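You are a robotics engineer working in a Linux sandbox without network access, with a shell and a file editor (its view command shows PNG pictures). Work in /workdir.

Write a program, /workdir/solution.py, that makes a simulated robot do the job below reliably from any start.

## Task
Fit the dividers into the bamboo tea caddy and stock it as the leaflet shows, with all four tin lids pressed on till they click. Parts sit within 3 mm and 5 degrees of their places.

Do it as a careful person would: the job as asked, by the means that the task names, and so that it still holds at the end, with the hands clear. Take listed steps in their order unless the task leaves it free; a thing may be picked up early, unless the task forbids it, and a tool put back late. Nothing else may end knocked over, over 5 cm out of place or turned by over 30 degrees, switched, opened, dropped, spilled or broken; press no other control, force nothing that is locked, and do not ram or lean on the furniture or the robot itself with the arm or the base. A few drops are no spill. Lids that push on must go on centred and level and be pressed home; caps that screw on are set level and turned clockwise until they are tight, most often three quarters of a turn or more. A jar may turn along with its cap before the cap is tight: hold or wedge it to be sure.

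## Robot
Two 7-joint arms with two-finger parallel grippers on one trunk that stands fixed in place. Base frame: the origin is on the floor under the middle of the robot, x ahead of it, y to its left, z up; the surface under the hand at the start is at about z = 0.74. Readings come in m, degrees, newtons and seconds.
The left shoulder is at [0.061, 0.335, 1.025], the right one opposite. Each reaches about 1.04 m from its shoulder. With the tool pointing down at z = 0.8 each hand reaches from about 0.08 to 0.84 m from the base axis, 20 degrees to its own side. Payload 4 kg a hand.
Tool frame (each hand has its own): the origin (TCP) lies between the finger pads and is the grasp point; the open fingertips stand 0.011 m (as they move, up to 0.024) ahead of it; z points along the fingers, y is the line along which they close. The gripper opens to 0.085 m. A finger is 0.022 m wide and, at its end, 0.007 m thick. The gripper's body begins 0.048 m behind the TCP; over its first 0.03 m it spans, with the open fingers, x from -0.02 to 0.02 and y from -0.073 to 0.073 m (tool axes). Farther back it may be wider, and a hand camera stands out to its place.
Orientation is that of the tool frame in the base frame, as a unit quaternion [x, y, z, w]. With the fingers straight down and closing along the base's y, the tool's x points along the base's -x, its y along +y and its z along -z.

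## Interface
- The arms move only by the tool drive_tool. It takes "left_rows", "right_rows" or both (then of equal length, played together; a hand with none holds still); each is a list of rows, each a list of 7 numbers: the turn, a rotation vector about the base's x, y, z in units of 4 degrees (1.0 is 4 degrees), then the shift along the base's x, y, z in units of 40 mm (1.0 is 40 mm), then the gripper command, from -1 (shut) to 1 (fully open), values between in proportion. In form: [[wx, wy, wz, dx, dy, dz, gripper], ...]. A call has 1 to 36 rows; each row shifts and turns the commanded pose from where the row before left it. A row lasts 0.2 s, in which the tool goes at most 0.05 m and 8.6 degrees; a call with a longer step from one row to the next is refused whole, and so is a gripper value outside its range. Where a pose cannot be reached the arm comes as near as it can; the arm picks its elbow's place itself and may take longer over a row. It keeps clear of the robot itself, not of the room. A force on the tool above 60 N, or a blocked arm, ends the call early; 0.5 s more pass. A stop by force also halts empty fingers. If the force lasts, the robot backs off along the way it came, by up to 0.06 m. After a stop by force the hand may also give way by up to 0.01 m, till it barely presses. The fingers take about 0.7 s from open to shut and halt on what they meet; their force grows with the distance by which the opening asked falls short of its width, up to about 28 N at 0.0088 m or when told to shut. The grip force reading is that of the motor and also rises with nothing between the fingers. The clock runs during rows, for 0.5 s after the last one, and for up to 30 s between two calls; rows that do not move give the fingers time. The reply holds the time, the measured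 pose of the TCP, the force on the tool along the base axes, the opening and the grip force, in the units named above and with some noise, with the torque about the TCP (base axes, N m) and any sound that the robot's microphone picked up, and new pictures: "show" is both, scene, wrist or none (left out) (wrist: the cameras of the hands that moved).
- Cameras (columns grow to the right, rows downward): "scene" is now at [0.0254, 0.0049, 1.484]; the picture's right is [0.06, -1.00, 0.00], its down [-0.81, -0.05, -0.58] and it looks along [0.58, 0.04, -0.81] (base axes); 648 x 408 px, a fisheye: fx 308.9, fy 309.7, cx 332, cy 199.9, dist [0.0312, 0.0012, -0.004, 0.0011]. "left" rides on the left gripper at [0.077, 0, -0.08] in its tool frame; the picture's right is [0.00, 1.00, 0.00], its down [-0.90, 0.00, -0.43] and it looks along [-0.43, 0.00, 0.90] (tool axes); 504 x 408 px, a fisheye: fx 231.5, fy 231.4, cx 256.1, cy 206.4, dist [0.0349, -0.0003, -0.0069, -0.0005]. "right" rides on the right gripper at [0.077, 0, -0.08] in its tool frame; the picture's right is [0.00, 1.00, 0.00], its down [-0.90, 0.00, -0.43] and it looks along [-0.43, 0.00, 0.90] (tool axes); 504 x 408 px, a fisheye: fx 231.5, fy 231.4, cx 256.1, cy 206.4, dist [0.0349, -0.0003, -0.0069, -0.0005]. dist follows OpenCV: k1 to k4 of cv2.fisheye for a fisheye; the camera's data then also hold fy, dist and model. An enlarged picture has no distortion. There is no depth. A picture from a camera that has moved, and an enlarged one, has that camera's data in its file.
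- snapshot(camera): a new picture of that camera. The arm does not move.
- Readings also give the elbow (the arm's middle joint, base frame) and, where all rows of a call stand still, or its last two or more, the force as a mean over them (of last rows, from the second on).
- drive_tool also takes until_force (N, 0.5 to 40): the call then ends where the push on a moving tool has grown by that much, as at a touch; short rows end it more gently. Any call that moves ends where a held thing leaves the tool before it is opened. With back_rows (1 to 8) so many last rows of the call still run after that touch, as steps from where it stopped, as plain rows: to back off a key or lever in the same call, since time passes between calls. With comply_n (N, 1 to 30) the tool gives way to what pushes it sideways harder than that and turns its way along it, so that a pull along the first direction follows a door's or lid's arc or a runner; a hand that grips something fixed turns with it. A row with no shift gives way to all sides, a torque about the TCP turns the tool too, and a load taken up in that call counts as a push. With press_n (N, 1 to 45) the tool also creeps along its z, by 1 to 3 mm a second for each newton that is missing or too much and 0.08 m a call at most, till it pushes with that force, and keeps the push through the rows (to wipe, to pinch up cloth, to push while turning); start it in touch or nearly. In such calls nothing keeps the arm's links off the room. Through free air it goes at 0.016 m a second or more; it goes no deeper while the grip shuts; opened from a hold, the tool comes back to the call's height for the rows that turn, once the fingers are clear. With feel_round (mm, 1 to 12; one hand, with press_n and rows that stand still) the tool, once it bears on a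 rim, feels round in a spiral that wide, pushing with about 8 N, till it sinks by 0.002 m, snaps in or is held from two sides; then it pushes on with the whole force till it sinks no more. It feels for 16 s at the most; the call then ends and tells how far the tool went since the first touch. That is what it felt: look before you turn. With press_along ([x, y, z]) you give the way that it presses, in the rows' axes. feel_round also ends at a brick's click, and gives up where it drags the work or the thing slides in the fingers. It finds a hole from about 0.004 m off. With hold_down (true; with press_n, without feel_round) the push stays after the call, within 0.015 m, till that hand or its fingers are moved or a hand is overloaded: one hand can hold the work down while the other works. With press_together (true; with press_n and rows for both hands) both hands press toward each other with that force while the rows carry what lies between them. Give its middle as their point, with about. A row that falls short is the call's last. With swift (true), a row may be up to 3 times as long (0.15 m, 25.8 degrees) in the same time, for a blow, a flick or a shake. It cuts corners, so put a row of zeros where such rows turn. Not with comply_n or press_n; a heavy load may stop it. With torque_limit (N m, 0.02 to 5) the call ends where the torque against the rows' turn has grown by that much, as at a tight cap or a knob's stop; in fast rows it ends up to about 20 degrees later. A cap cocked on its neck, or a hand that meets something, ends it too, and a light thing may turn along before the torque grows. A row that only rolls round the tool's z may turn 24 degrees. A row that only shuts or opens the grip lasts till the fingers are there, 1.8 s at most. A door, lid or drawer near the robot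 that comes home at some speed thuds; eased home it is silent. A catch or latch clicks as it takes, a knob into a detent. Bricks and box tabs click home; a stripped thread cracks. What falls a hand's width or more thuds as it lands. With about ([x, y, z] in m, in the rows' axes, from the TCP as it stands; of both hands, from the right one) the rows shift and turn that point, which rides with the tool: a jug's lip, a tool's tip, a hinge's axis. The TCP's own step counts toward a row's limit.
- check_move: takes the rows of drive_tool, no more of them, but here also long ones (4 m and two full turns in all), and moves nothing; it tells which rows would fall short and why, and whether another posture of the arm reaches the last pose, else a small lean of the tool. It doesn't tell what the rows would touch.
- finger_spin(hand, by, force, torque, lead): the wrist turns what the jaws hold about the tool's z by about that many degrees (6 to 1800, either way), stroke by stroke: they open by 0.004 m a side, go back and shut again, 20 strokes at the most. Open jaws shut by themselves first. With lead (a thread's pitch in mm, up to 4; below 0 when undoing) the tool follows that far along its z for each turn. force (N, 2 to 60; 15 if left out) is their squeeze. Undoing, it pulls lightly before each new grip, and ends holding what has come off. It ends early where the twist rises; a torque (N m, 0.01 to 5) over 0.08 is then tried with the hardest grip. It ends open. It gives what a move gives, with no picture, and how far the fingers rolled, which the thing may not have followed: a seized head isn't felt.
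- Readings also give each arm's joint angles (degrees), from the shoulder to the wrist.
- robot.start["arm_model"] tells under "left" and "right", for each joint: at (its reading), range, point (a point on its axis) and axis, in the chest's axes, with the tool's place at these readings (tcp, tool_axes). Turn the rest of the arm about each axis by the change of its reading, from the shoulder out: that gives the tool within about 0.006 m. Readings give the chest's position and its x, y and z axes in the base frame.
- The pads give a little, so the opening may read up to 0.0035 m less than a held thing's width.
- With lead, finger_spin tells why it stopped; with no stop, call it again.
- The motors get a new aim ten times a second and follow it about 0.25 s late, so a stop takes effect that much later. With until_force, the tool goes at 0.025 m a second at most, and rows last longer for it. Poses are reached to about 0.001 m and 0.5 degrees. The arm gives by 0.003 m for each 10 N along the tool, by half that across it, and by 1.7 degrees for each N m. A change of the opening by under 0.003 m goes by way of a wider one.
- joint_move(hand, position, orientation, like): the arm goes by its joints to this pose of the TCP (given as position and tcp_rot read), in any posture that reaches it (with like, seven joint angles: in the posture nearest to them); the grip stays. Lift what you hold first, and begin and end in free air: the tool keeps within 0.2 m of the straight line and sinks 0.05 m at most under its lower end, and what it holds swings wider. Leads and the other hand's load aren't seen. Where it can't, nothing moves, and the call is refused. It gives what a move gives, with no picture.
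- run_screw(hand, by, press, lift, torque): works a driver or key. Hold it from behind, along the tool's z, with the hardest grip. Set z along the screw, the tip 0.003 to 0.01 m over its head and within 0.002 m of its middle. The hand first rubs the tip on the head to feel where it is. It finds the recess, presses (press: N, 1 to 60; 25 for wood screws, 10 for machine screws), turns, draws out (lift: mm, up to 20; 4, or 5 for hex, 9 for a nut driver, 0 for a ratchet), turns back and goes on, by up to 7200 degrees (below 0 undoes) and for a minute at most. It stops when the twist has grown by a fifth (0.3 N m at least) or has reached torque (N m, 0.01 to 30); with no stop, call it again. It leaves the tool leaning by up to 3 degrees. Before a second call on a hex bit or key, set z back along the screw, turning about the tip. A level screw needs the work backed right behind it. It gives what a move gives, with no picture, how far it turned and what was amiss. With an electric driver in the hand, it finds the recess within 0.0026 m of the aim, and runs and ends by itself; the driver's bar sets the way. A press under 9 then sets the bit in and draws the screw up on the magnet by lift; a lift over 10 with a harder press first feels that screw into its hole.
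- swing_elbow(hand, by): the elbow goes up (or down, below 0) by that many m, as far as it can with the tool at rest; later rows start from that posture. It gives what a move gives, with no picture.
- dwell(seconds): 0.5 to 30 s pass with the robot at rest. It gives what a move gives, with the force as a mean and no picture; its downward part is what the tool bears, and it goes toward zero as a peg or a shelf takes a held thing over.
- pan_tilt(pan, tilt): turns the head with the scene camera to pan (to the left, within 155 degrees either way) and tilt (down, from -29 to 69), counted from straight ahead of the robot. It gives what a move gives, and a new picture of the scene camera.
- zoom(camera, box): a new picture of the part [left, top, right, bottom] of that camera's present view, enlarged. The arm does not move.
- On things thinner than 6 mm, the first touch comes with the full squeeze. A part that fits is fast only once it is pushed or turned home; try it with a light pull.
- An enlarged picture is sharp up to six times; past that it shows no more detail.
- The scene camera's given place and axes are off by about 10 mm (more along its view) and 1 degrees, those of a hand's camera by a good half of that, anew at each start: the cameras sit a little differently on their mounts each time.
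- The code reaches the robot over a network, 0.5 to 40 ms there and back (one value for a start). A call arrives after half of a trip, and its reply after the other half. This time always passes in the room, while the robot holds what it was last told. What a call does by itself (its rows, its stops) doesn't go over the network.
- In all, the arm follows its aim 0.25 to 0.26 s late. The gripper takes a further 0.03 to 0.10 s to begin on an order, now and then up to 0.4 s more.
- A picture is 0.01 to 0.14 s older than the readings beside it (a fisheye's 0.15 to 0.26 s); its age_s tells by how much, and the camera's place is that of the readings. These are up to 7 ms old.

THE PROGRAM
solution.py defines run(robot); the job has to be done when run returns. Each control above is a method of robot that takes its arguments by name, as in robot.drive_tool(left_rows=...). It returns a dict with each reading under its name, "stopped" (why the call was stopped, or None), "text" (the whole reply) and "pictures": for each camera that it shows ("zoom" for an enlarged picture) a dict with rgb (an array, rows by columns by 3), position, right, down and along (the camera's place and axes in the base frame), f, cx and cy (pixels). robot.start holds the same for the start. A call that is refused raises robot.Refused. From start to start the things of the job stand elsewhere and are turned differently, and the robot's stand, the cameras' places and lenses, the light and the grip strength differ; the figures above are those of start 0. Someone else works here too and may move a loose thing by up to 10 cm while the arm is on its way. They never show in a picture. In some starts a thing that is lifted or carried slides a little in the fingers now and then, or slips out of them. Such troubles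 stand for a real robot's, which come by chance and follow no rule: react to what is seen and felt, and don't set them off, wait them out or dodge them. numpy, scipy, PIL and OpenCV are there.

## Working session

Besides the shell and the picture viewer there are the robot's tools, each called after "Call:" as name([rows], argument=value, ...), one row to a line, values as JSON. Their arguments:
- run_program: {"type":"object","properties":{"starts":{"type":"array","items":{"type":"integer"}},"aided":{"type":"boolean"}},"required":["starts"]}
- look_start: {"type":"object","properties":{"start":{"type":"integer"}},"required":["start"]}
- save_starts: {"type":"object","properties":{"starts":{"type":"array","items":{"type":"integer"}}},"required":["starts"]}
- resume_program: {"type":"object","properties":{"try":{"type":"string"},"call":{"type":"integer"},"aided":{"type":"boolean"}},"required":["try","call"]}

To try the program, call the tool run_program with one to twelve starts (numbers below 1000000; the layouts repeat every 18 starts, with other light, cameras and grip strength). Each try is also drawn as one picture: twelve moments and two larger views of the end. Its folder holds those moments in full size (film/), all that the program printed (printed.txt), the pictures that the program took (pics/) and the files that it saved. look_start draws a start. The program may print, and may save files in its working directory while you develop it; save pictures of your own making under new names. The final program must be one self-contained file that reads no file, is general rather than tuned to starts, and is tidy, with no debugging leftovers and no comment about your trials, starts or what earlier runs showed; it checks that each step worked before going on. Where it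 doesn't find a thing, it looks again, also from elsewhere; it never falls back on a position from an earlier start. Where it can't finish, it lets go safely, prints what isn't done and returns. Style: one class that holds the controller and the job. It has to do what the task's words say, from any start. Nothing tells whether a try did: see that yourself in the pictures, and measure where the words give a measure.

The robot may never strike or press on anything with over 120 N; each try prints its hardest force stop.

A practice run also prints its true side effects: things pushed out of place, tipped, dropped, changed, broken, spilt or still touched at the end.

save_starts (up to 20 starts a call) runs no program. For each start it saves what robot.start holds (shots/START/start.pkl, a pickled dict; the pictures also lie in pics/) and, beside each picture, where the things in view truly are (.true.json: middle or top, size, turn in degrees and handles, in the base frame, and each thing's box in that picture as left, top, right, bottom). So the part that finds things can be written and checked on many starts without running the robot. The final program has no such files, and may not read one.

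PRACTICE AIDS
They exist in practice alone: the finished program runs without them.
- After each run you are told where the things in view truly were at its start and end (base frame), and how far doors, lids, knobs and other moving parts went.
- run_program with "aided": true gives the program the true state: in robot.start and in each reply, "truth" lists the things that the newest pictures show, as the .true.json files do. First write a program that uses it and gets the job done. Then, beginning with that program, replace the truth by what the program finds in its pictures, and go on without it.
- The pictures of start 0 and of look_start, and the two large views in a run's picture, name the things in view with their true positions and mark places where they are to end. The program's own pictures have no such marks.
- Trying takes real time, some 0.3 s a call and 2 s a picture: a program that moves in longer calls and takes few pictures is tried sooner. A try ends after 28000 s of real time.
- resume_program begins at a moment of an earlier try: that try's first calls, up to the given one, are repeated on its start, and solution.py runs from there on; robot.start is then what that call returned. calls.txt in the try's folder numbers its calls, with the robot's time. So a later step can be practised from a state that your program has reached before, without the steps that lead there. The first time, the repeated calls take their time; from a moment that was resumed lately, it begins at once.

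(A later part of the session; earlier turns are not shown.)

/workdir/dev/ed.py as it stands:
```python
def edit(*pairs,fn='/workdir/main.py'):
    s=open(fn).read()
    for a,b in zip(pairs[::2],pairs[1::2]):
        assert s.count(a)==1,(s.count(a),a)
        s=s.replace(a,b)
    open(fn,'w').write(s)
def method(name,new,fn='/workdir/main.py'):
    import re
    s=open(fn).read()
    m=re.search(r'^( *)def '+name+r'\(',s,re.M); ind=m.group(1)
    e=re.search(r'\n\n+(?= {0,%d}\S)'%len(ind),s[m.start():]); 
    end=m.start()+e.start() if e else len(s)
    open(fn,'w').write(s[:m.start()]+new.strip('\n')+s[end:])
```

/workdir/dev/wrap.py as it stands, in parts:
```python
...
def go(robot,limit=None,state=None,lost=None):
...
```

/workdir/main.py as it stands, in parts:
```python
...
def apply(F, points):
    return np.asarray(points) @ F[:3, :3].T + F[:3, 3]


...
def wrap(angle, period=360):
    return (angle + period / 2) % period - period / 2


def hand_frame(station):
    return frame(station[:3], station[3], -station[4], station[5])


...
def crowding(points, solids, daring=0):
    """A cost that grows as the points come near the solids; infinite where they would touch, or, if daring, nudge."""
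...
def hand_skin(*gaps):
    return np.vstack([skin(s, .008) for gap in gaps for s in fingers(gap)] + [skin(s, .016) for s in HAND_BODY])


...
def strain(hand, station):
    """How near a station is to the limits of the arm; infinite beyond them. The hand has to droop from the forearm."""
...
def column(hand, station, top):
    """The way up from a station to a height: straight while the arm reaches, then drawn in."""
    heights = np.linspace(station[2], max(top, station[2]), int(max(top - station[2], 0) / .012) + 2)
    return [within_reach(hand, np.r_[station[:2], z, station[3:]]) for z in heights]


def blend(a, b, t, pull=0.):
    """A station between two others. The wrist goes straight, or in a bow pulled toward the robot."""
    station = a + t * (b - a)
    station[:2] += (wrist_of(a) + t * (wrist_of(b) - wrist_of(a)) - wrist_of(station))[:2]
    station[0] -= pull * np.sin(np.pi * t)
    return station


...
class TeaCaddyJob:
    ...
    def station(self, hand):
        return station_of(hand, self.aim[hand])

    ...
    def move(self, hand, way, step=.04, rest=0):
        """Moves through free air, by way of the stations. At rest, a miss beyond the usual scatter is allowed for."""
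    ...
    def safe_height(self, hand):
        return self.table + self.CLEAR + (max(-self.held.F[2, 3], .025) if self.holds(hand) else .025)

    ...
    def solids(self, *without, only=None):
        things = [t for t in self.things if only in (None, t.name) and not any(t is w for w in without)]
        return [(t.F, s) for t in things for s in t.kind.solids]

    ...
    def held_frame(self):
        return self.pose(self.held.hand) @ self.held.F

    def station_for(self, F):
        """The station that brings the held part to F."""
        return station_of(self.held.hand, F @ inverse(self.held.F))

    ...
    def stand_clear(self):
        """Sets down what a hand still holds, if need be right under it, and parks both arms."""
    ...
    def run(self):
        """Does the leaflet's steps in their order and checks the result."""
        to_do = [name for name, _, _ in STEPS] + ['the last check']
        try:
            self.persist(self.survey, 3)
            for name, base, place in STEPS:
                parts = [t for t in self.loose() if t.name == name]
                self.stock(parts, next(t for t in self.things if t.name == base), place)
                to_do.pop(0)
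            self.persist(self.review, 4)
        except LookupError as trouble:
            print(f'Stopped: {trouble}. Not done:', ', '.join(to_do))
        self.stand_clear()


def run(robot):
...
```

```bash
cd /workdir && grep "pick \|closed\|lifted\|meeting\|held\|misfit" runs/037_start304/dev.txt | cut -c1-220; cp main.py tmp/main_037.py; cat dev/stress.py
```

```text
  pick red packet right cost 2.8 room 0.02 from [  0.811  -0.524   0.783  83.276  -0.217 -14.706] (1.2) to [ 0.633  0.094  0.854 -2.76   0.     0.   ] (0.0) 
    closed {'right': ([0.8, 0.0, 2.7], 0.0615, [-19, 71, -13, 35, 12, 60, 94])}
    lifted {'right_force': [0.4, -0.2, -0.9], 'right_mean force': [0.16, 0.15, -0.98], 'right_gripper_force': 20.9}
    meeting 0.28981884041122113 180 [  0.5    0.     0.95 -48.17 -58.66  19.5 ]
    closed {'left': ([-0.4, 1.4, 0.9], 0.0548, [-3, 18, -40, 112, 9, 23, 33]), 'right': ([-0.9, -1.2, -1.5], 0.0563, [9, 46, 2, 87, -62, 79, -36])}
    lifted {'left_force': [0.4, 0.3, -0.9], 'left_mean force': [-0.02, 0.27, -0.82], 'left_gripper_force': 18.0}
    held [0.1 -1.0 0.6 | -0.3 0.4 0.2] TRUE-err [-0.3 -1.  -1.2] yaw 0.0 tilt 0 caddy TRUE-err [ 1.4 -1.3 -2.2] yaw 0.6 tilt 0 
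    held [0.4 -1.2 0.2 | -0.3 -0.2 0.0] TRUE-err [-0.  -0.4 -1.6] yaw 0.5 tilt 1 caddy TRUE-err [ 1.2 -1.6 -1.9] yaw 0.6 tilt 0 
  misfit red packet 1.2 [0.3 1.1 0.0 | 90.4 0.0 0.0] TRUE-err [ 0.4 -0.8 -1.6] yaw 1.0 tilt 0
"""development only: the whole job, letting go of some parts in mid-air to practise the recovery"""
from wrap import *
import os
class Stress(Job):
    def stock(s,parts,base,place):
        s.step+=1; s.due=s.step in s.drops
        try: super().stock(parts,base,place)
        except LookupError:
            log(traceback.format_exc()); print('FAILED',parts[0].name); lost=s.lost; s.stand_clear()
            if lost is None or lost.kind.family in('divider','tin'): raise
            s.things=[t for t in s.things if t is not lost]; s.lost=None
    def put(s,base,place):
        if not s.due: return super().put(base,place)
        s.due=False; h=s.held.hand; t=s.held.thing; r=s.rng
        s.move(h,[s.station(h)+.015*M.LIFT],.008)
        way=M.column(h,s.station(h),s.station(h)[2]+r.uniform(.07,.125)); s.move(h,way[1:],.02)
        for _ in range(20):
            lean=r.choice([-1,1])*r.uniform(35,65) if t.name=='lid' else r.choice([-1,1])*r.uniform(12,35) if 'tin' in t.name else r.uniform(-22,22)
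            st=way[-1]+[0,0,0,0,lean,r.uniform(-8,8)]
            if M.strain(h,st)<np.inf and M.crowding(M.apply(M.hand_frame(st),M.hand_skin(.06)),s.solids(t))<1: s.move(h,[st],.02); break
        t.F=s.held_frame(); s.held=None; s.lost=t; s.set_gap(h,t.kind.width+.008); s.head('dropped '+t.name)
        raise RuntimeError('DEV drop of '+t.name)
def go(robot,sets,state=None):
    j=Stress(Tap(robot)); j.t0=time.time(); j.c0=time.process_time(); j.limit=None; j.state=state
    n=int(os.getcwd().split('start')[-1]); j.rng=np.random.default_rng(n); j.drops=sets[n]; j.step=-1
    try:
        if state: j.load(state); j.step+=j.done(); M.STEPS[:]=M.STEPS[j.done():]
        j.run()
    except Exception: log(traceback.format_exc()); print(traceback.format_exc())
    log(f"END t={j.now['time_s']} real {time.time()-j.t0:.0f} cpu {time.process_time()-j.c0:.0f}")
```

```bash
cd /workdir && cat > solution.py <<'E'
import sys
sys.path.insert(0,'/workdir/dev')
import wrap
def run(robot):
    wrap.go(robot)
E
```

```text
(no output)
```

Call:
run_program(starts=[308,320,321,306,309,322], aided=true)

```text
start 308: the program ran to its end; ended at 1100 s after 535 calls; force stops 0; side effects: none; picture: runs/038_start308/film.png
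truly, at the start (base frame, m): bamboo tea caddy middle [0.698, 0.031, 0.762], turned -86.0 degrees; long divider middle [0.631, 0.472, 0.766], turned -1.0 degrees; short divider middle [0.63, 0.434, 0.766], turned -91.0 degrees; short divider middle [0.63, 0.396, 0.766], turned -91.0 degrees; short divider middle [0.63, 0.358, 0.766], turned -91.0 degrees; black coffee tin middle [0.681, -0.396, 0.775], turned -90.0 degrees; blue sugar tin middle [0.605, -0.485, 0.771], turned -152.0 degrees; orange cocoa tin middle [0.848, -0.253, 0.771], turned -82.0 degrees; pink whitener tin middle [0.496, -0.282, 0.775], turned 117.0 degrees; red tea packet middle [0.509, -0.085, 0.797], turned -108.0 degrees; green tea packet middle [0.778, -0.491, 0.797], turned 73.0 degrees; yellow tea packet middle [0.619, 0.301, 0.801], turned 148.0 degrees; purple tea packet middle [0.723, -0.219, 0.801], turned -90.0 degrees; stirrer pot middle [0.56, 0.156, 0.789], turned 14.0 degrees; tin lid middle [0.474, 0.002, 0.752], turned -108.0 degrees; tin lid middle [0.478, 0.108, 0.752], turned 12.0 degrees
truly, at the end (base frame, m): bamboo tea caddy middle [0.699, 0.031, 0.762], turned -86.0 degrees; long divider middle [0.698, 0.06, 0.77], turned -86.0 degrees; short divider middle [0.693, 0.128, 0.77], turned -86.0 degrees; short divider middle [0.698, 0.059, 0.77], turned -86.0 degrees; short divider middle [0.702, -0.01, 0.77], turned -86.0 degrees; black coffee tin middle [0.657, 0.16, 0.779], turned -56.0 degrees; blue sugar tin middle [0.661, 0.092, 0.779], turned -58.0 degrees; orange cocoa tin middle [0.666, 0.023, 0.779], turned -18.0 degrees; pink whitener tin middle [0.669, -0.045, 0.779], turned -165.0 degrees; red tea packet middle [0.725, 0.165, 0.805], turned -86.0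 degrees; green tea packet middle [0.731, 0.096, 0.805], turned 4.0 degrees; yellow tea packet middle [0.734, 0.028, 0.805], turned 94.0 degrees; purple tea packet middle [0.738, -0.041, 0.805], turned 4.0 degrees; stirrer pot middle [0.709, -0.114, 0.797], turned 31.0 degrees; tin lid middle [0.669, -0.045, 0.816], turned -166.0 degrees; tin lid middle [0.657, 0.16, 0.816], turned 30.0 degrees

start 320: the program ran to its end; ended at 1243 s after 572 calls; force stops 0; side effects: none; picture: runs/038_start320/film.png
truly, at the start (base frame, m): bamboo tea caddy middle [0.526, 0.119, 0.762], turned -176.0 degrees; long divider middle [0.521, 0.557, 0.766], turned 5.0 degrees; short divider middle [0.524, 0.519, 0.766], turned -85.0 degrees; short divider middle [0.528, 0.481, 0.766], turned -85.0 degrees; short divider middle [0.531, 0.443, 0.766], turned -85.0 degrees; black coffee tin middle [0.72, -0.189, 0.771], turned -35.0 degrees; blue sugar tin middle [0.666, -0.423, 0.771], turned -3.0 degrees; orange cocoa tin middle [0.522, -0.041, 0.771], turned 56.0 degrees; pink whitener tin middle [0.456, -0.412, 0.771], turned -165.0 degrees; red tea packet middle [0.581, -0.177, 0.801], turned -176.0 degrees; green tea packet middle [0.498, -0.195, 0.801], turned -100.0 degrees; yellow tea packet middle [0.498, 0.259, 0.797], turned 1.0 degrees; purple tea packet middle [0.67, -0.057, 0.797], turned -84.0 degrees; stirrer pot middle [0.525, 0.397, 0.793], turned 120.0 degrees; tin lid middle [0.436, -0.304, 0.755], turned 179.0 degrees; tin lid middle [0.403, -0.022, 0.752], turned 73.0 degrees
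truly, at the end (base frame, m): bamboo tea caddy middle [0.526, 0.118, 0.762], turned -176.0 degrees; long divider middle [0.554, 0.12, 0.77], turned 4.0 degrees; short divider middle [0.623, 0.124, 0.77], turned -176.0 degrees; short divider middle [0.554, 0.119, 0.77], turned -176.0 degrees; short divider middle [0.486, 0.115, 0.77], turned -176.0 degrees; black coffee tin middle [0.656, 0.161, 0.779], turned -29.0 degrees; blue sugar tin middle [0.587, 0.157, 0.779], turned 31.0 degrees; orange cocoa tin middle [0.519, 0.152, 0.779], turned 105.0 degrees; pink whitener tin middle [0.45, 0.149, 0.779], turned -126.0 degrees; red tea packet middle [0.66, 0.093, 0.805], turned -176.0 degrees; green tea packet middle [0.592, 0.088, 0.805], turned 91.0 degrees; yellow tea packet middle [0.523, 0.085, 0.805], turned 3.0 degrees; purple tea packet middle [0.454, 0.08, 0.805], turned -86.0 degrees; stirrer pot middle [0.381, 0.109, 0.797], turned 92.0 degrees; tin lid middle [0.519, 0.152, 0.816], turned -139.0 degrees; tin lid middle [0.656, 0.161, 0.816], turned 108.0 degrees
Trying again: the green packet slipped out of the fingers.

start 321: the program ran to its end; ended at 1059 s after 530 calls; force stops 0; side effects: none; picture: runs/038_start321/film.png
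truly, at the start (base frame, m): bamboo tea caddy middle [0.66, 0.061, 0.762], turned -90.0 degrees; long divider middle [0.639, 0.519, 0.766], turned -3.0 degrees; short divider middle [0.637, 0.481, 0.766], turned -93.0 degrees; short divider middle [0.635, 0.443, 0.766], turned -93.0 degrees; short divider middle [0.633, 0.405, 0.766], turned -93.0 degrees; black coffee tin middle [0.741, -0.356, 0.775], turned 26.0 degrees; blue sugar tin middle [0.821, -0.208, 0.771], turned 140.0 degrees; orange cocoa tin middle [0.545, -0.465, 0.771], turned 94.0 degrees; pink whitener tin middle [0.638, -0.488, 0.771], turned -100.0 degrees; red tea packet middle [0.705, -0.262, 0.801], turned -173.0 degrees; green tea packet middle [0.516, -0.341, 0.801], turned 163.0 degrees; yellow tea packet middle [0.673, 0.338, 0.801], turned -87.0 degrees; purple tea packet middle [0.783, 0.082, 0.797], turned 88.0 degrees; stirrer pot middle [0.591, 0.323, 0.793], turned 144.0 degrees; tin lid middle [0.5, -0.195, 0.756], turned 173.0 degrees; tin lid middle [0.487, -0.051, 0.752], turned 132.0 degrees
truly, at the end (base frame, m): bamboo tea caddy middle [0.661, 0.06, 0.762], turned -90.0 degrees; long divider middle [0.661, 0.088, 0.77], turned -90.0 degrees; short divider middle [0.661, 0.157, 0.77], turned -90.0 degrees; short divider middle [0.661, 0.088, 0.77], turned -90.0 degrees; short divider middle [0.661, 0.019, 0.77], turned -90.0 degrees; black coffee tin middle [0.627, 0.19, 0.779], turned 11.0 degrees; blue sugar tin middle [0.626, 0.122, 0.779], turned -160.0 degrees; orange cocoa tin middle [0.627, 0.054, 0.779], turned -161.0 degrees; pink whitener tin middle [0.627, -0.014, 0.779], turned -10.0 degrees; red tea packet middle [0.696, 0.192, 0.805], turned 180.0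 degrees; green tea packet middle [0.696, 0.123, 0.805], turned 90.0 degrees; yellow tea packet middle [0.696, 0.054, 0.805], turned -180.0 degrees; purple tea packet middle [0.696, -0.015, 0.805], turned 0.0 degrees; stirrer pot middle [0.662, -0.085, 0.797], turned 55.0 degrees; tin lid middle [0.627, -0.014, 0.816], turned -170.0 degrees; tin lid middle [0.626, 0.122, 0.816], turned 163.0 degrees

start 306: the program ran to its end; ended at 1114 s after 539 calls; force stops 0; side effects: none; picture: runs/038_start306/film.png
truly, at the start (base frame, m): bamboo tea caddy middle [0.618, 0.154, 0.762], turned -91.0 degrees; long divider middle [0.585, 0.583, 0.766], turned -2.0 degrees; short divider middle [0.584, 0.545, 0.766], turned -92.0 degrees; short divider middle [0.583, 0.507, 0.766], turned -92.0 degrees; short divider middle [0.582, 0.469, 0.766], turned -92.0 degrees; black coffee tin middle [0.479, -0.345, 0.771], turned -95.0 degrees; blue sugar tin middle [0.674, -0.366, 0.771], turned 121.0 degrees; orange cocoa tin middle [0.557, -0.135, 0.775], turned 39.0 degrees; pink whitener tin middle [0.432, 0.024, 0.771], turned -126.0 degrees; red tea packet middle [0.81, -0.117, 0.797], turned 1.0 degrees; green tea packet middle [0.68, -0.257, 0.801], turned -90.0 degrees; yellow tea packet middle [0.552, 0.683, 0.797], turned -14.0 degrees; purple tea packet middle [0.652, -0.177, 0.801], turned -85.0 degrees; stirrer pot middle [0.694, 0.512, 0.793], turned -76.0 degrees; tin lid middle [0.797, -0.276, 0.752], turned -25.0 degrees; tin lid middle [0.563, -0.37, 0.752], turned -179.0 degrees
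truly, at the end (base frame, m): bamboo tea caddy middle [0.619, 0.154, 0.762], turned -92.0 degrees; long divider middle [0.62, 0.183, 0.77], turned -92.0 degrees; short divider middle [0.622, 0.252, 0.77], turned -91.0 degrees; short divider middle [0.619, 0.114, 0.77], turned -92.0 degrees; short divider middle [0.621, 0.183, 0.77], turned -91.0 degrees; black coffee tin middle [0.589, 0.287, 0.779], turned -82.0 degrees; blue sugar tin middle [0.586, 0.218, 0.779], turned 149.0 degrees; orange cocoa tin middle [0.585, 0.15, 0.779], turned 7.0 degrees; pink whitener tin middle [0.584, 0.081, 0.779], turned -158.0 degrees; red tea packet middle [0.658, 0.285, 0.805], turned -91.0 degrees; green tea packet middle [0.655, 0.218, 0.805], turned -92.0 degrees; yellow tea packet middle [0.654, 0.148, 0.805], turned 179.0 degrees; purple tea packet middle [0.653, 0.08, 0.805], turned -1.0 degrees; stirrer pot middle [0.616, 0.009, 0.797], turned 177.0 degrees; tin lid middle [0.584, 0.081, 0.816], turned 17.0 degrees; tin lid middle [0.585, 0.15, 0.816], turned -135.0 degrees

start 309: the program ran to its end; ended at 1206 s after 573 calls; force stops 0; side effects: none; picture: runs/038_start309/film.png
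truly, at the start (base frame, m): bamboo tea caddy middle [0.627, 0.153, 0.762], turned -90.0 degrees; long divider middle [0.577, 0.581, 0.766], turned -3.0 degrees; short divider middle [0.576, 0.543, 0.766], turned -93.0 degrees; short divider middle [0.574, 0.505, 0.766], turned -93.0 degrees; short divider middle [0.572, 0.467, 0.766], turned -93.0 degrees; black coffee tin middle [0.624, -0.381, 0.771], turned 60.0 degrees; blue sugar tin middle [0.485, 0.154, 0.771], turned -45.0 degrees; orange cocoa tin middle [0.532, -0.226, 0.775], turned 92.0 degrees; pink whitener tin middle [0.533, -0.381, 0.771], turned -173.0 degrees; red tea packet middle [0.691, -0.189, 0.801], turned 94.0 degrees; green tea packet middle [0.579, -0.089, 0.801], turned 75.0 degrees; yellow tea packet middle [0.687, 0.395, 0.801], turned -93.0 degrees; purple tea packet middle [0.909, -0.123, 0.797], turned -172.0 degrees; stirrer pot middle [0.553, 0.429, 0.793], turned 164.0 degrees; tin lid middle [0.756, -0.364, 0.752], turned 42.0 degrees; tin lid middle [0.454, 0.037, 0.752], turned -168.0 degrees
truly, at the end (base frame, m): bamboo tea caddy middle [0.628, 0.152, 0.762], turned -90.0 degrees; long divider middle [0.628, 0.18, 0.77], turned -90.0 degrees; short divider middle [0.627, 0.25, 0.77], turned -89.0 degrees; short divider middle [0.629, 0.18, 0.77], turned -90.0 degrees; short divider middle [0.629, 0.111, 0.77], turned -90.0 degrees; black coffee tin middle [0.593, 0.284, 0.779], turned 137.0 degrees; blue sugar tin middle [0.594, 0.216, 0.779], turned -89.0 degrees; orange cocoa tin middle [0.594, 0.147, 0.779], turned 152.0 degrees; pink whitener tin middle [0.595, 0.077, 0.779], turned -93.0 degrees; red tea packet middle [0.663, 0.284, 0.805], turned 0.0 degrees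; green tea packet middle [0.663, 0.216, 0.805], turned -90.0 degrees; yellow tea packet middle [0.663, 0.147, 0.805], turned -179.0 degrees; purple tea packet middle [0.663, 0.078, 0.805], turned -90.0 degrees; stirrer pot middle [0.63, 0.007, 0.797], turned 58.0 degrees; tin lid middle [0.594, 0.147, 0.816], turned 82.0 degrees; tin lid middle [0.593, 0.284, 0.816], turned -169.0 degrees
Trying again: the lid slipped out of the fingers.
Trying again: the green packet slipped out of the fingers.

start 322: the program ran to its end; ended at 1041 s after 513 calls; force stops 0; side effects: none; picture: runs/038_start322/film.png
truly, at the start (base frame, m): bamboo tea caddy middle [0.59, -0.038, 0.762], turned -93.0 degrees; long divider middle [0.575, 0.388, 0.766], turned 0.0 degrees; short divider middle [0.575, 0.35, 0.766], turned -90.0 degrees; short divider middle [0.575, 0.312, 0.766], turned -90.0 degrees; short divider middle [0.575, 0.274, 0.766], turned -90.0 degrees; black coffee tin middle [0.488, -0.541, 0.771], turned 8.0 degrees; blue sugar tin middle [0.598, -0.462, 0.775], turned 90.0 degrees; orange cocoa tin middle [0.592, -0.379, 0.775], turned 66.0 degrees; pink whitener tin middle [0.726, -0.557, 0.771], turned -160.0 degrees; red tea packet middle [0.807, -0.416, 0.797], turned 166.0 degrees; green tea packet middle [0.688, -0.392, 0.801], turned -180.0 degrees; yellow tea packet middle [0.648, 0.217, 0.801], turned -157.0 degrees; purple tea packet middle [0.68, -0.283, 0.801], turned -90.0 degrees; stirrer pot middle [0.701, 0.444, 0.789], turned 15.0 degrees; tin lid middle [0.551, -0.284, 0.755], turned -165.0 degrees; tin lid middle [0.448, -0.18, 0.752], turned 97.0 degrees
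truly, at the end (base frame, m): bamboo tea caddy middle [0.591, -0.038, 0.762], turned -93.0 degrees; long divider middle [0.593, -0.01, 0.77], turned -93.0 degrees; short divider middle [0.596, 0.059, 0.77], turned -93.0 degrees; short divider middle [0.593, -0.01, 0.77], turned -93.0 degrees; short divider middle [0.59, -0.078, 0.77], turned -93.0 degrees; black coffee tin middle [0.563, 0.095, 0.779], turned 50.0 degrees; blue sugar tin middle [0.559, 0.026, 0.779], turned 117.0 degrees; orange cocoa tin middle [0.555, -0.042, 0.779], turned 138.0 degrees; pink whitener tin middle [0.553, -0.111, 0.779], turned -88.0 degrees; red tea packet middle [0.631, 0.092, 0.805], turned 177.0 degrees; green tea packet middle [0.628, 0.023, 0.805], turned -93.0 degrees; yellow tea packet middle [0.625, -0.045, 0.805], turned 88.0 degrees; purple tea packet middle [0.622, -0.115, 0.805], turned -3.0 degrees; stirrer pot middle [0.584, -0.182, 0.797], turned -93.0 degrees; tin lid middle [0.553, -0.111, 0.816], turned 177.0 degrees; tin lid middle [0.555, -0.042, 0.816], turned 110.0 degrees
```

```bash
cd /workdir && for s in 308 320 321 306 309 322; do echo "--- $s"; grep "FINAL\|!!\|ASIDE\|END\|pick .*divider" runs/038_start$s/dev.txt | cut -c1-210; done
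```

```text
--- 308
  pick long divider left cost 0.6 room 0.02 from [ 0.628  0.471  0.791 -0.42  10.     0.   ] (0.2) to [  0.696   0.063   0.795 -86.137  10.      0.   ] (0.1) 
  pick short divider left cost 0.6 room 0.02 from [ 0.607  0.434  0.789 -0.491  0.     0.   ] (0.2) to [0.666 0.127 0.793 4.124 0.    0.   ] (0.1) 
  pick short divider left cost 2.7 room 0.02 from [ 0.579  0.396  0.791 -0.456 10.     0.   ] (0.4) to [ 0.646  0.056  0.794  3.909 10.     0.   ] (0.6) 
  pick short divider left cost 4.9 room 0.02 from [ 0.576  0.358  0.792 -0.462 20.     0.   ] (1.5) to [ 0.648 -0.013  0.795  3.868 20.     0.   ] (0.9) 
  pick green packet right cost 2.1 room 0.02 from [  0.776  -0.49    0.848 -16.979  10.      0.   ] (0.5) to [ 0.538  0.04   0.848  4.003 10.     0.   ] (0.0) ASIDE
  FINAL bla[0.4 1.6] blu[-0.5  0.8] ora[-0.3  1. ] pin[-1.3 -0.7] red[0.1 0.8] gre[0.4 2. ] yel[-0.6  0.2] pur[-0.5 -0.6] sti[-0.2 -0.1]
END t=1100.4 real 866 cpu 102
--- 320
  pick long divider left cost 0.2 room 0.02 from [0.521 0.557 0.79  5.022 0.    0.   ] (0.2) to [0.555 0.121 0.794 3.844 0.    0.   ] (0.0) 
  pick short divider left cost 0.6 room 0.02 from [0.5   0.517 0.79  5.061 0.    0.   ] (0.2) to [  0.621   0.149   0.794 -86.317   0.      0.   ] (0.1) 
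  pick short divider left cost 1.9 room 0.02 from [0.551 0.483 0.79  5.171 0.    0.   ] (1.4) to [  0.555   0.097   0.794 -86.268   0.      0.   ] (0.1) 
  pick short divider left cost 1.9 room 0.02 from [0.578 0.447 0.79  5.004 0.    0.   ] (0.0) to [  0.488   0.068   0.794 -86.272   0.      0.   ] (0.4) 
  !! Trying again: the green packet slipped out of the fingers.
  FINAL bla[-0.7  0.7] blu[-0.6 -0.1] ora[-1.4  0.1] pin[-1.3 -1.7] red[ 0.1 -0.2] gre[-0.7  0. ] yel[-0.7 -1.8] pur[-0.5 -1.6] sti[-0.2 -1.1]
END t=1242.8 real 956 cpu 130
--- 321
  pick long divider left cost 0.1 room 0.02 from [ 0.638  0.52   0.79  -2.276  0.     0.   ] (0.1) to [  0.66    0.089   0.795 -90.12    0.      0.   ] (0.1) 
  pick short divider left cost 0.5 room 0.02 from [ 0.66   0.48   0.791 -3.416  0.     0.   ] (0.1) to [0.684 0.158 0.794 0.437 0.    0.   ] (0.0) 
  pick short divider left cost 1.0 room 0.02 from [ 0.611  0.444  0.79  -3.038  0.     0.   ] (0.5) to [0.638 0.088 0.793 0.493 0.    0.   ] (0.1) 
  pick short divider left cost 4.7 room 0.02 from [ 0.58   0.409  0.793 -3.129 20.     0.   ] (1.4) to [ 0.608  0.019  0.795  0.509 20.     0.   ] (0.9) 
  FINAL bla[2.  0.5] blu[ 1.  -0.5] ora[-0.   0.5] pin[-1.   0.5] red[0.  0.5] gre[0.  0.5] yel[-0.   0.5] pur[-0.   0.5] sti[-0.5  1. ]
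END t=1059.1 real 861 cpu 99
--- 306
  pick yellow packet left cost 0.4 room 0.02 from [ 0.555  0.682  0.845 77.16   0.     0.   ] (0.0) to [ 0.456  0.252  0.846 -1.692  0.     0.   ] (0.0) ASIDE
  pick long divider left cost 0.4 room 0.02 from [ 0.588  0.582  0.789 -1.859  0.     0.   ] (0.3) to [  0.619   0.181   0.794 -91.692   0.      0.   ] (0.1) 
  pick short divider left cost 0.5 room 0.02 from [ 0.611  0.544  0.789 -2.031  0.     0.   ] (0.1) to [ 0.646  0.25   0.793 -1.96   0.     0.   ] (0.0) 
  pick short divider left cost 0.6 room 0.02 from [ 0.56   0.469  0.79  -1.472  0.     0.   ] (0.2) to [ 0.595  0.183  0.794 -2.107  0.     0.   ] (0.1) 
  pick short divider left cost 0.4 room 0.02 from [ 0.61   0.506  0.79  -1.921  0.     0.   ] (0.0) to [ 0.642  0.112  0.793 -2.056  0.     0.   ] (0.0) 
  FINAL bla[ 0.1 -0.1] blu[ 0.2 -0.7] ora[-0.8  0.7] pin[-0.8  2.1] red[-0.3 -0.1] gre[-2.2 -0.8] yel[-1.2  0.7] pur[-2.2  2.1] sti[-0.5  2.1]
END t=1113.8 real 849 cpu 99
--- 309
  pick long divider left cost 0.2 room 0.02 from [ 0.578  0.581  0.789 -2.634  0.     0.   ] (0.2) to [  0.627   0.181   0.793 -90.11    0.      0.   ] (0.1) 
  pick short divider left cost 0.6 room 0.02 from [ 0.601  0.542  0.79  -2.524  0.     0.   ] (0.2) to [0.652 0.25  0.793 0.074 0.    0.   ] (0.0) 
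  pick short divider left cost 0.7 room 0.02 from [ 0.599  0.504  0.789 -2.535  0.     0.   ] (0.3) to [0.652 0.18  0.793 0.083 0.    0.   ] (0.0) 
  pick short divider left cost 1.8 room 0.02 from [ 0.597  0.466  0.79  -2.699  0.     0.   ] (1.4) to [0.652 0.112 0.793 0.061 0.    0.   ] (0.0) 
  !! Trying again: the lid slipped out of the fingers.
  !! Trying again: the green packet slipped out of the fingers.
  FINAL bla[ 0.  -0.5] blu[-1.   0.5] ora[-1.   0.5] pin[0.  1.5] red[0.  0.5] gre[-1.   0.5] yel[-1.   0.5] pur[-1.   0.5] sti[-0.5  2. ]
END t=1205.9 real 907 cpu 121
--- 322
  pick long divider left cost 0.2 room 0.02 from [0.574 0.388 0.788 0.315 0.    0.   ] (0.2) to [  0.591  -0.01    0.793 -92.886   0.      0.   ] (0.0) 
  pick short divider left cost 0.6 room 0.02 from [0.55  0.35  0.789 0.886 0.    0.   ] (0.2) to [ 0.57   0.06   0.793 -2.547  0.     0.   ] (0.0) 
  pick short divider left cost 0.7 room 0.02 from [0.55  0.312 0.789 0.865 0.    0.   ] (0.3) to [ 0.568 -0.009  0.794 -2.512  0.     0.   ] (0.0) 
  pick short divider left cost 0.4 room 0.02 from [0.55  0.274 0.789 0.478 0.    0.   ] (0.0) to [ 0.565 -0.078  0.794 -2.495  0.     0.   ] (0.0) 
  FINAL bla[ 0.6 -0.4] blu[ 0.8 -0.8] ora[-0.1 -1.2] pin[-0.1  0.4] red[ 0.1 -1.4] gre[ 0.1 -0.7] yel[-0.8 -0.2] pur[0.3 0.5] sti[-1.3  0.5]
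END t=1041.3 real 840 cpu 100
```

View /workdir/runs/038_start320/film.png

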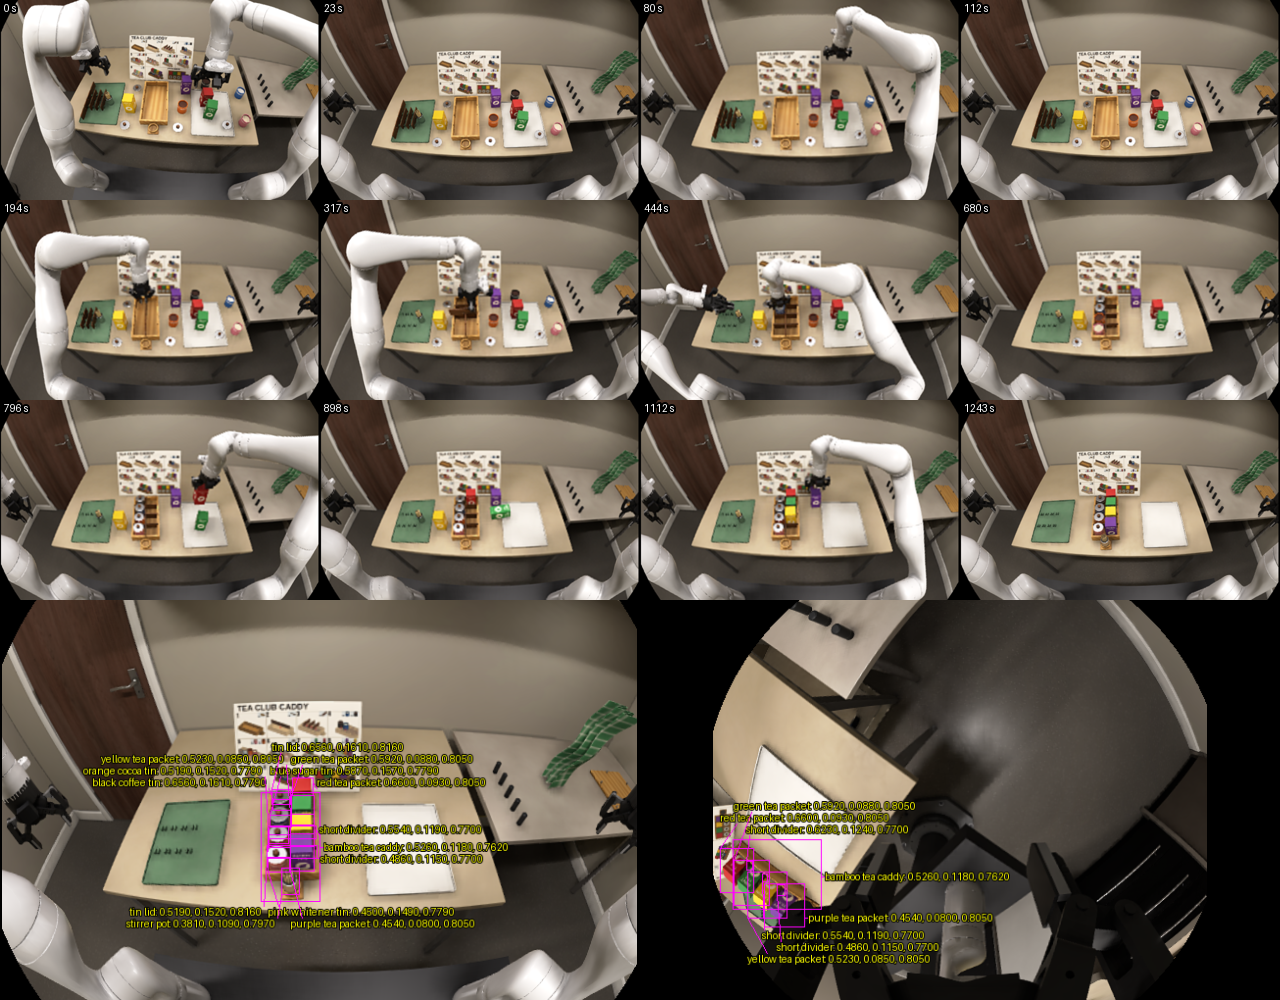

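```bash
cd /workdir && for d in runs/0[0-3]*; do f=$d/dev.txt; [ -f $f ] || continue; awk -v d=$(basename $d) '/^  pick /{p=$2" "$3; from=$0; sub(/.*from /,"",from); sub(/\] .*/,"]",from); to=$0; sub(/.* to /,"",to); sub(/\] .*/,"]",to)} /slipped out/{s=1} /LOST at/&&s{la=$0} /LOST truth/&&s{print d, p, substr(from,1,26), substr(to,1,26), substr(la,10,22); s=0; n=1} /FOUND/&&n{print "      ",substr($0,1,80); n=0}' $f; done | cut -c1-170 | tail -60
```

```text
022_start5 lid right [  0.357   0.161   0.776 1 [  0.357   0.161   0.776 1  [346.7 173.6 878.9 | 
         FOUND False lid [346.7 173.6 878.9 | 140.8 65.0 -178.7] TRUE-err [-89.4  30.8 
023_start119 purple packet [ 0.557 -0.237  0.852 50.0 [ 0.535 -0.077  0.855 88.4  [558.0 -235.9 884.7 |
         FOUND True purple packet/0 [619.6 -163.4 748.8 | 66.3 6.2 -2.7] TRUE-err [0.6 
024_start210 black tin [  0.547  -0.403   0.812 - [ 0.595  0.138  0.818 18.6  [547.1 -403.0 862.3 |
         FOUND True black tin [546.3 -396.6 742.8 | 0.0 -0.9 -0.6] TRUE-err [ 1.8  0.7 
025_start223 long divider [ 0.571  0.487  0.792 -0.3 [  0.594   0.082   0.793 -  [582.9 337.0 883.3 | 
         FOUND True long divider/0 [579.6 490.5 756.1 | 1.8 -0.4 -7.3] TRUE-err [-2.4  
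025_start225 blue tin [  0.485  -0.128   0.805 - [  0.539   0.067   0.813 -  [488.0 -126.4 883.3 |
         FOUND False blue tin [488.0 -126.4 883.3 | -44.7 -0.1 0.2] TRUE-err [-56.1  20
031_start301 short divider [ 0.486  0.521  0.761  2.1 [ 0.593  0.032  0.793 -1.8  [529.1 517.3 891.0 | 
         FOUND True short divider/0 [535.1 370.8 740.8 | -114.0 0.0 -3.4] TRUE-err [-0.
031_start301 short divider [ 0.554  0.412  0.76  65.9 [ 0.593  0.032  0.793 -1.8  [536.7 370.4 860.0 | 
         FOUND True short divider/0 [541.2 377.2 737.4 | -114.6 0.4 1.8] TRUE-err [ 0.1
038_start309 lid left [  0.444   0.261   0.775 - [ 0.593  0.283  0.838 -0.2  [443.9 257.4 842.6 | 
         FOUND True lid [443.1 251.3 737.7 | 0.0 0.4 1.9] TRUE-err [-10.8 213.9  -2.8] 
038_start309 green packet [  0.579  -0.089   0.85  - [  0.663   0.215   0.854 -  [578.1 -89.3 882.8 | 
         FOUND True green packet [577.8 -89.6 745.1 | 75.3 0.1 -0.0] TRUE-err [-0.2 -0.
038_start320 green packet [ 0.496 -0.195  0.853 -9.8 [ 0.589  0.088  0.856  3.8  [590.5 87.3 882.0 | 4
         FOUND True green packet/0 [582.0 -87.5 750.7 | 95.2 9.4 0.0] TRUE-err [ 0.6 -0
```

```bash
cd /workdir/dev && python - <<'E'
from ed import edit
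edit("""        except LookupError as trouble:
            print(f'Stopped: {trouble}. Not done:', ', '.join(to_do))
        self.stand_clear()
""","""        except LookupError as trouble:
            print(f'Stopped: {trouble}. Not done:', ', '.join(to_do))
        finally:
            self.stand_clear()
""")
s=open('stress.py').read()
a=s.index("        way=M.column(h"); b=s.index("        t.F=s.held_frame(); s.held=None")
s=s[:a]+"""        top=s.safe_height(h); carry=r.random()<.4
        way=M.column(h,s.station(h),top if carry else s.station(h)[2]+r.uniform(.05,.125)); s.move(h,way[1:],.02)
        if carry:
            far=M.column(h,s.station_for(base.F@place if base else place),top)[-1]; s.move(h,[M.blend(way[-1],far,r.uniform(.15,.7))],.03); way=[s.station(h)]
        for _ in range(20):
            st=way[-1]+[0,0,0,0,r.uniform(-12,12),r.uniform(-4,4)]
            if M.strain(h,st)<np.inf and M.crowding(M.apply(M.hand_frame(st),M.hand_skin(.06)),s.solids(t))<1: s.move(h,[st],.02); break
"""+s[b:]
open('mild.py','w').write(s)
E
cd /workdir && cat > solution.py <<'E'
import sys
sys.path.insert(0,'/workdir/dev')
import mild
def run(robot):
    mild.go(robot,{328:[0,5,9,13,16],329:[1,4,10,14],330:[2,6,8,12,16],332:[3,7,11,15],335:[0,4,9,12],336:[1,5,10,14,16]})
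E
python -c "import ast;ast.parse(open('/workdir/dev/mild.py').read())"
```

```text
(no output)
```

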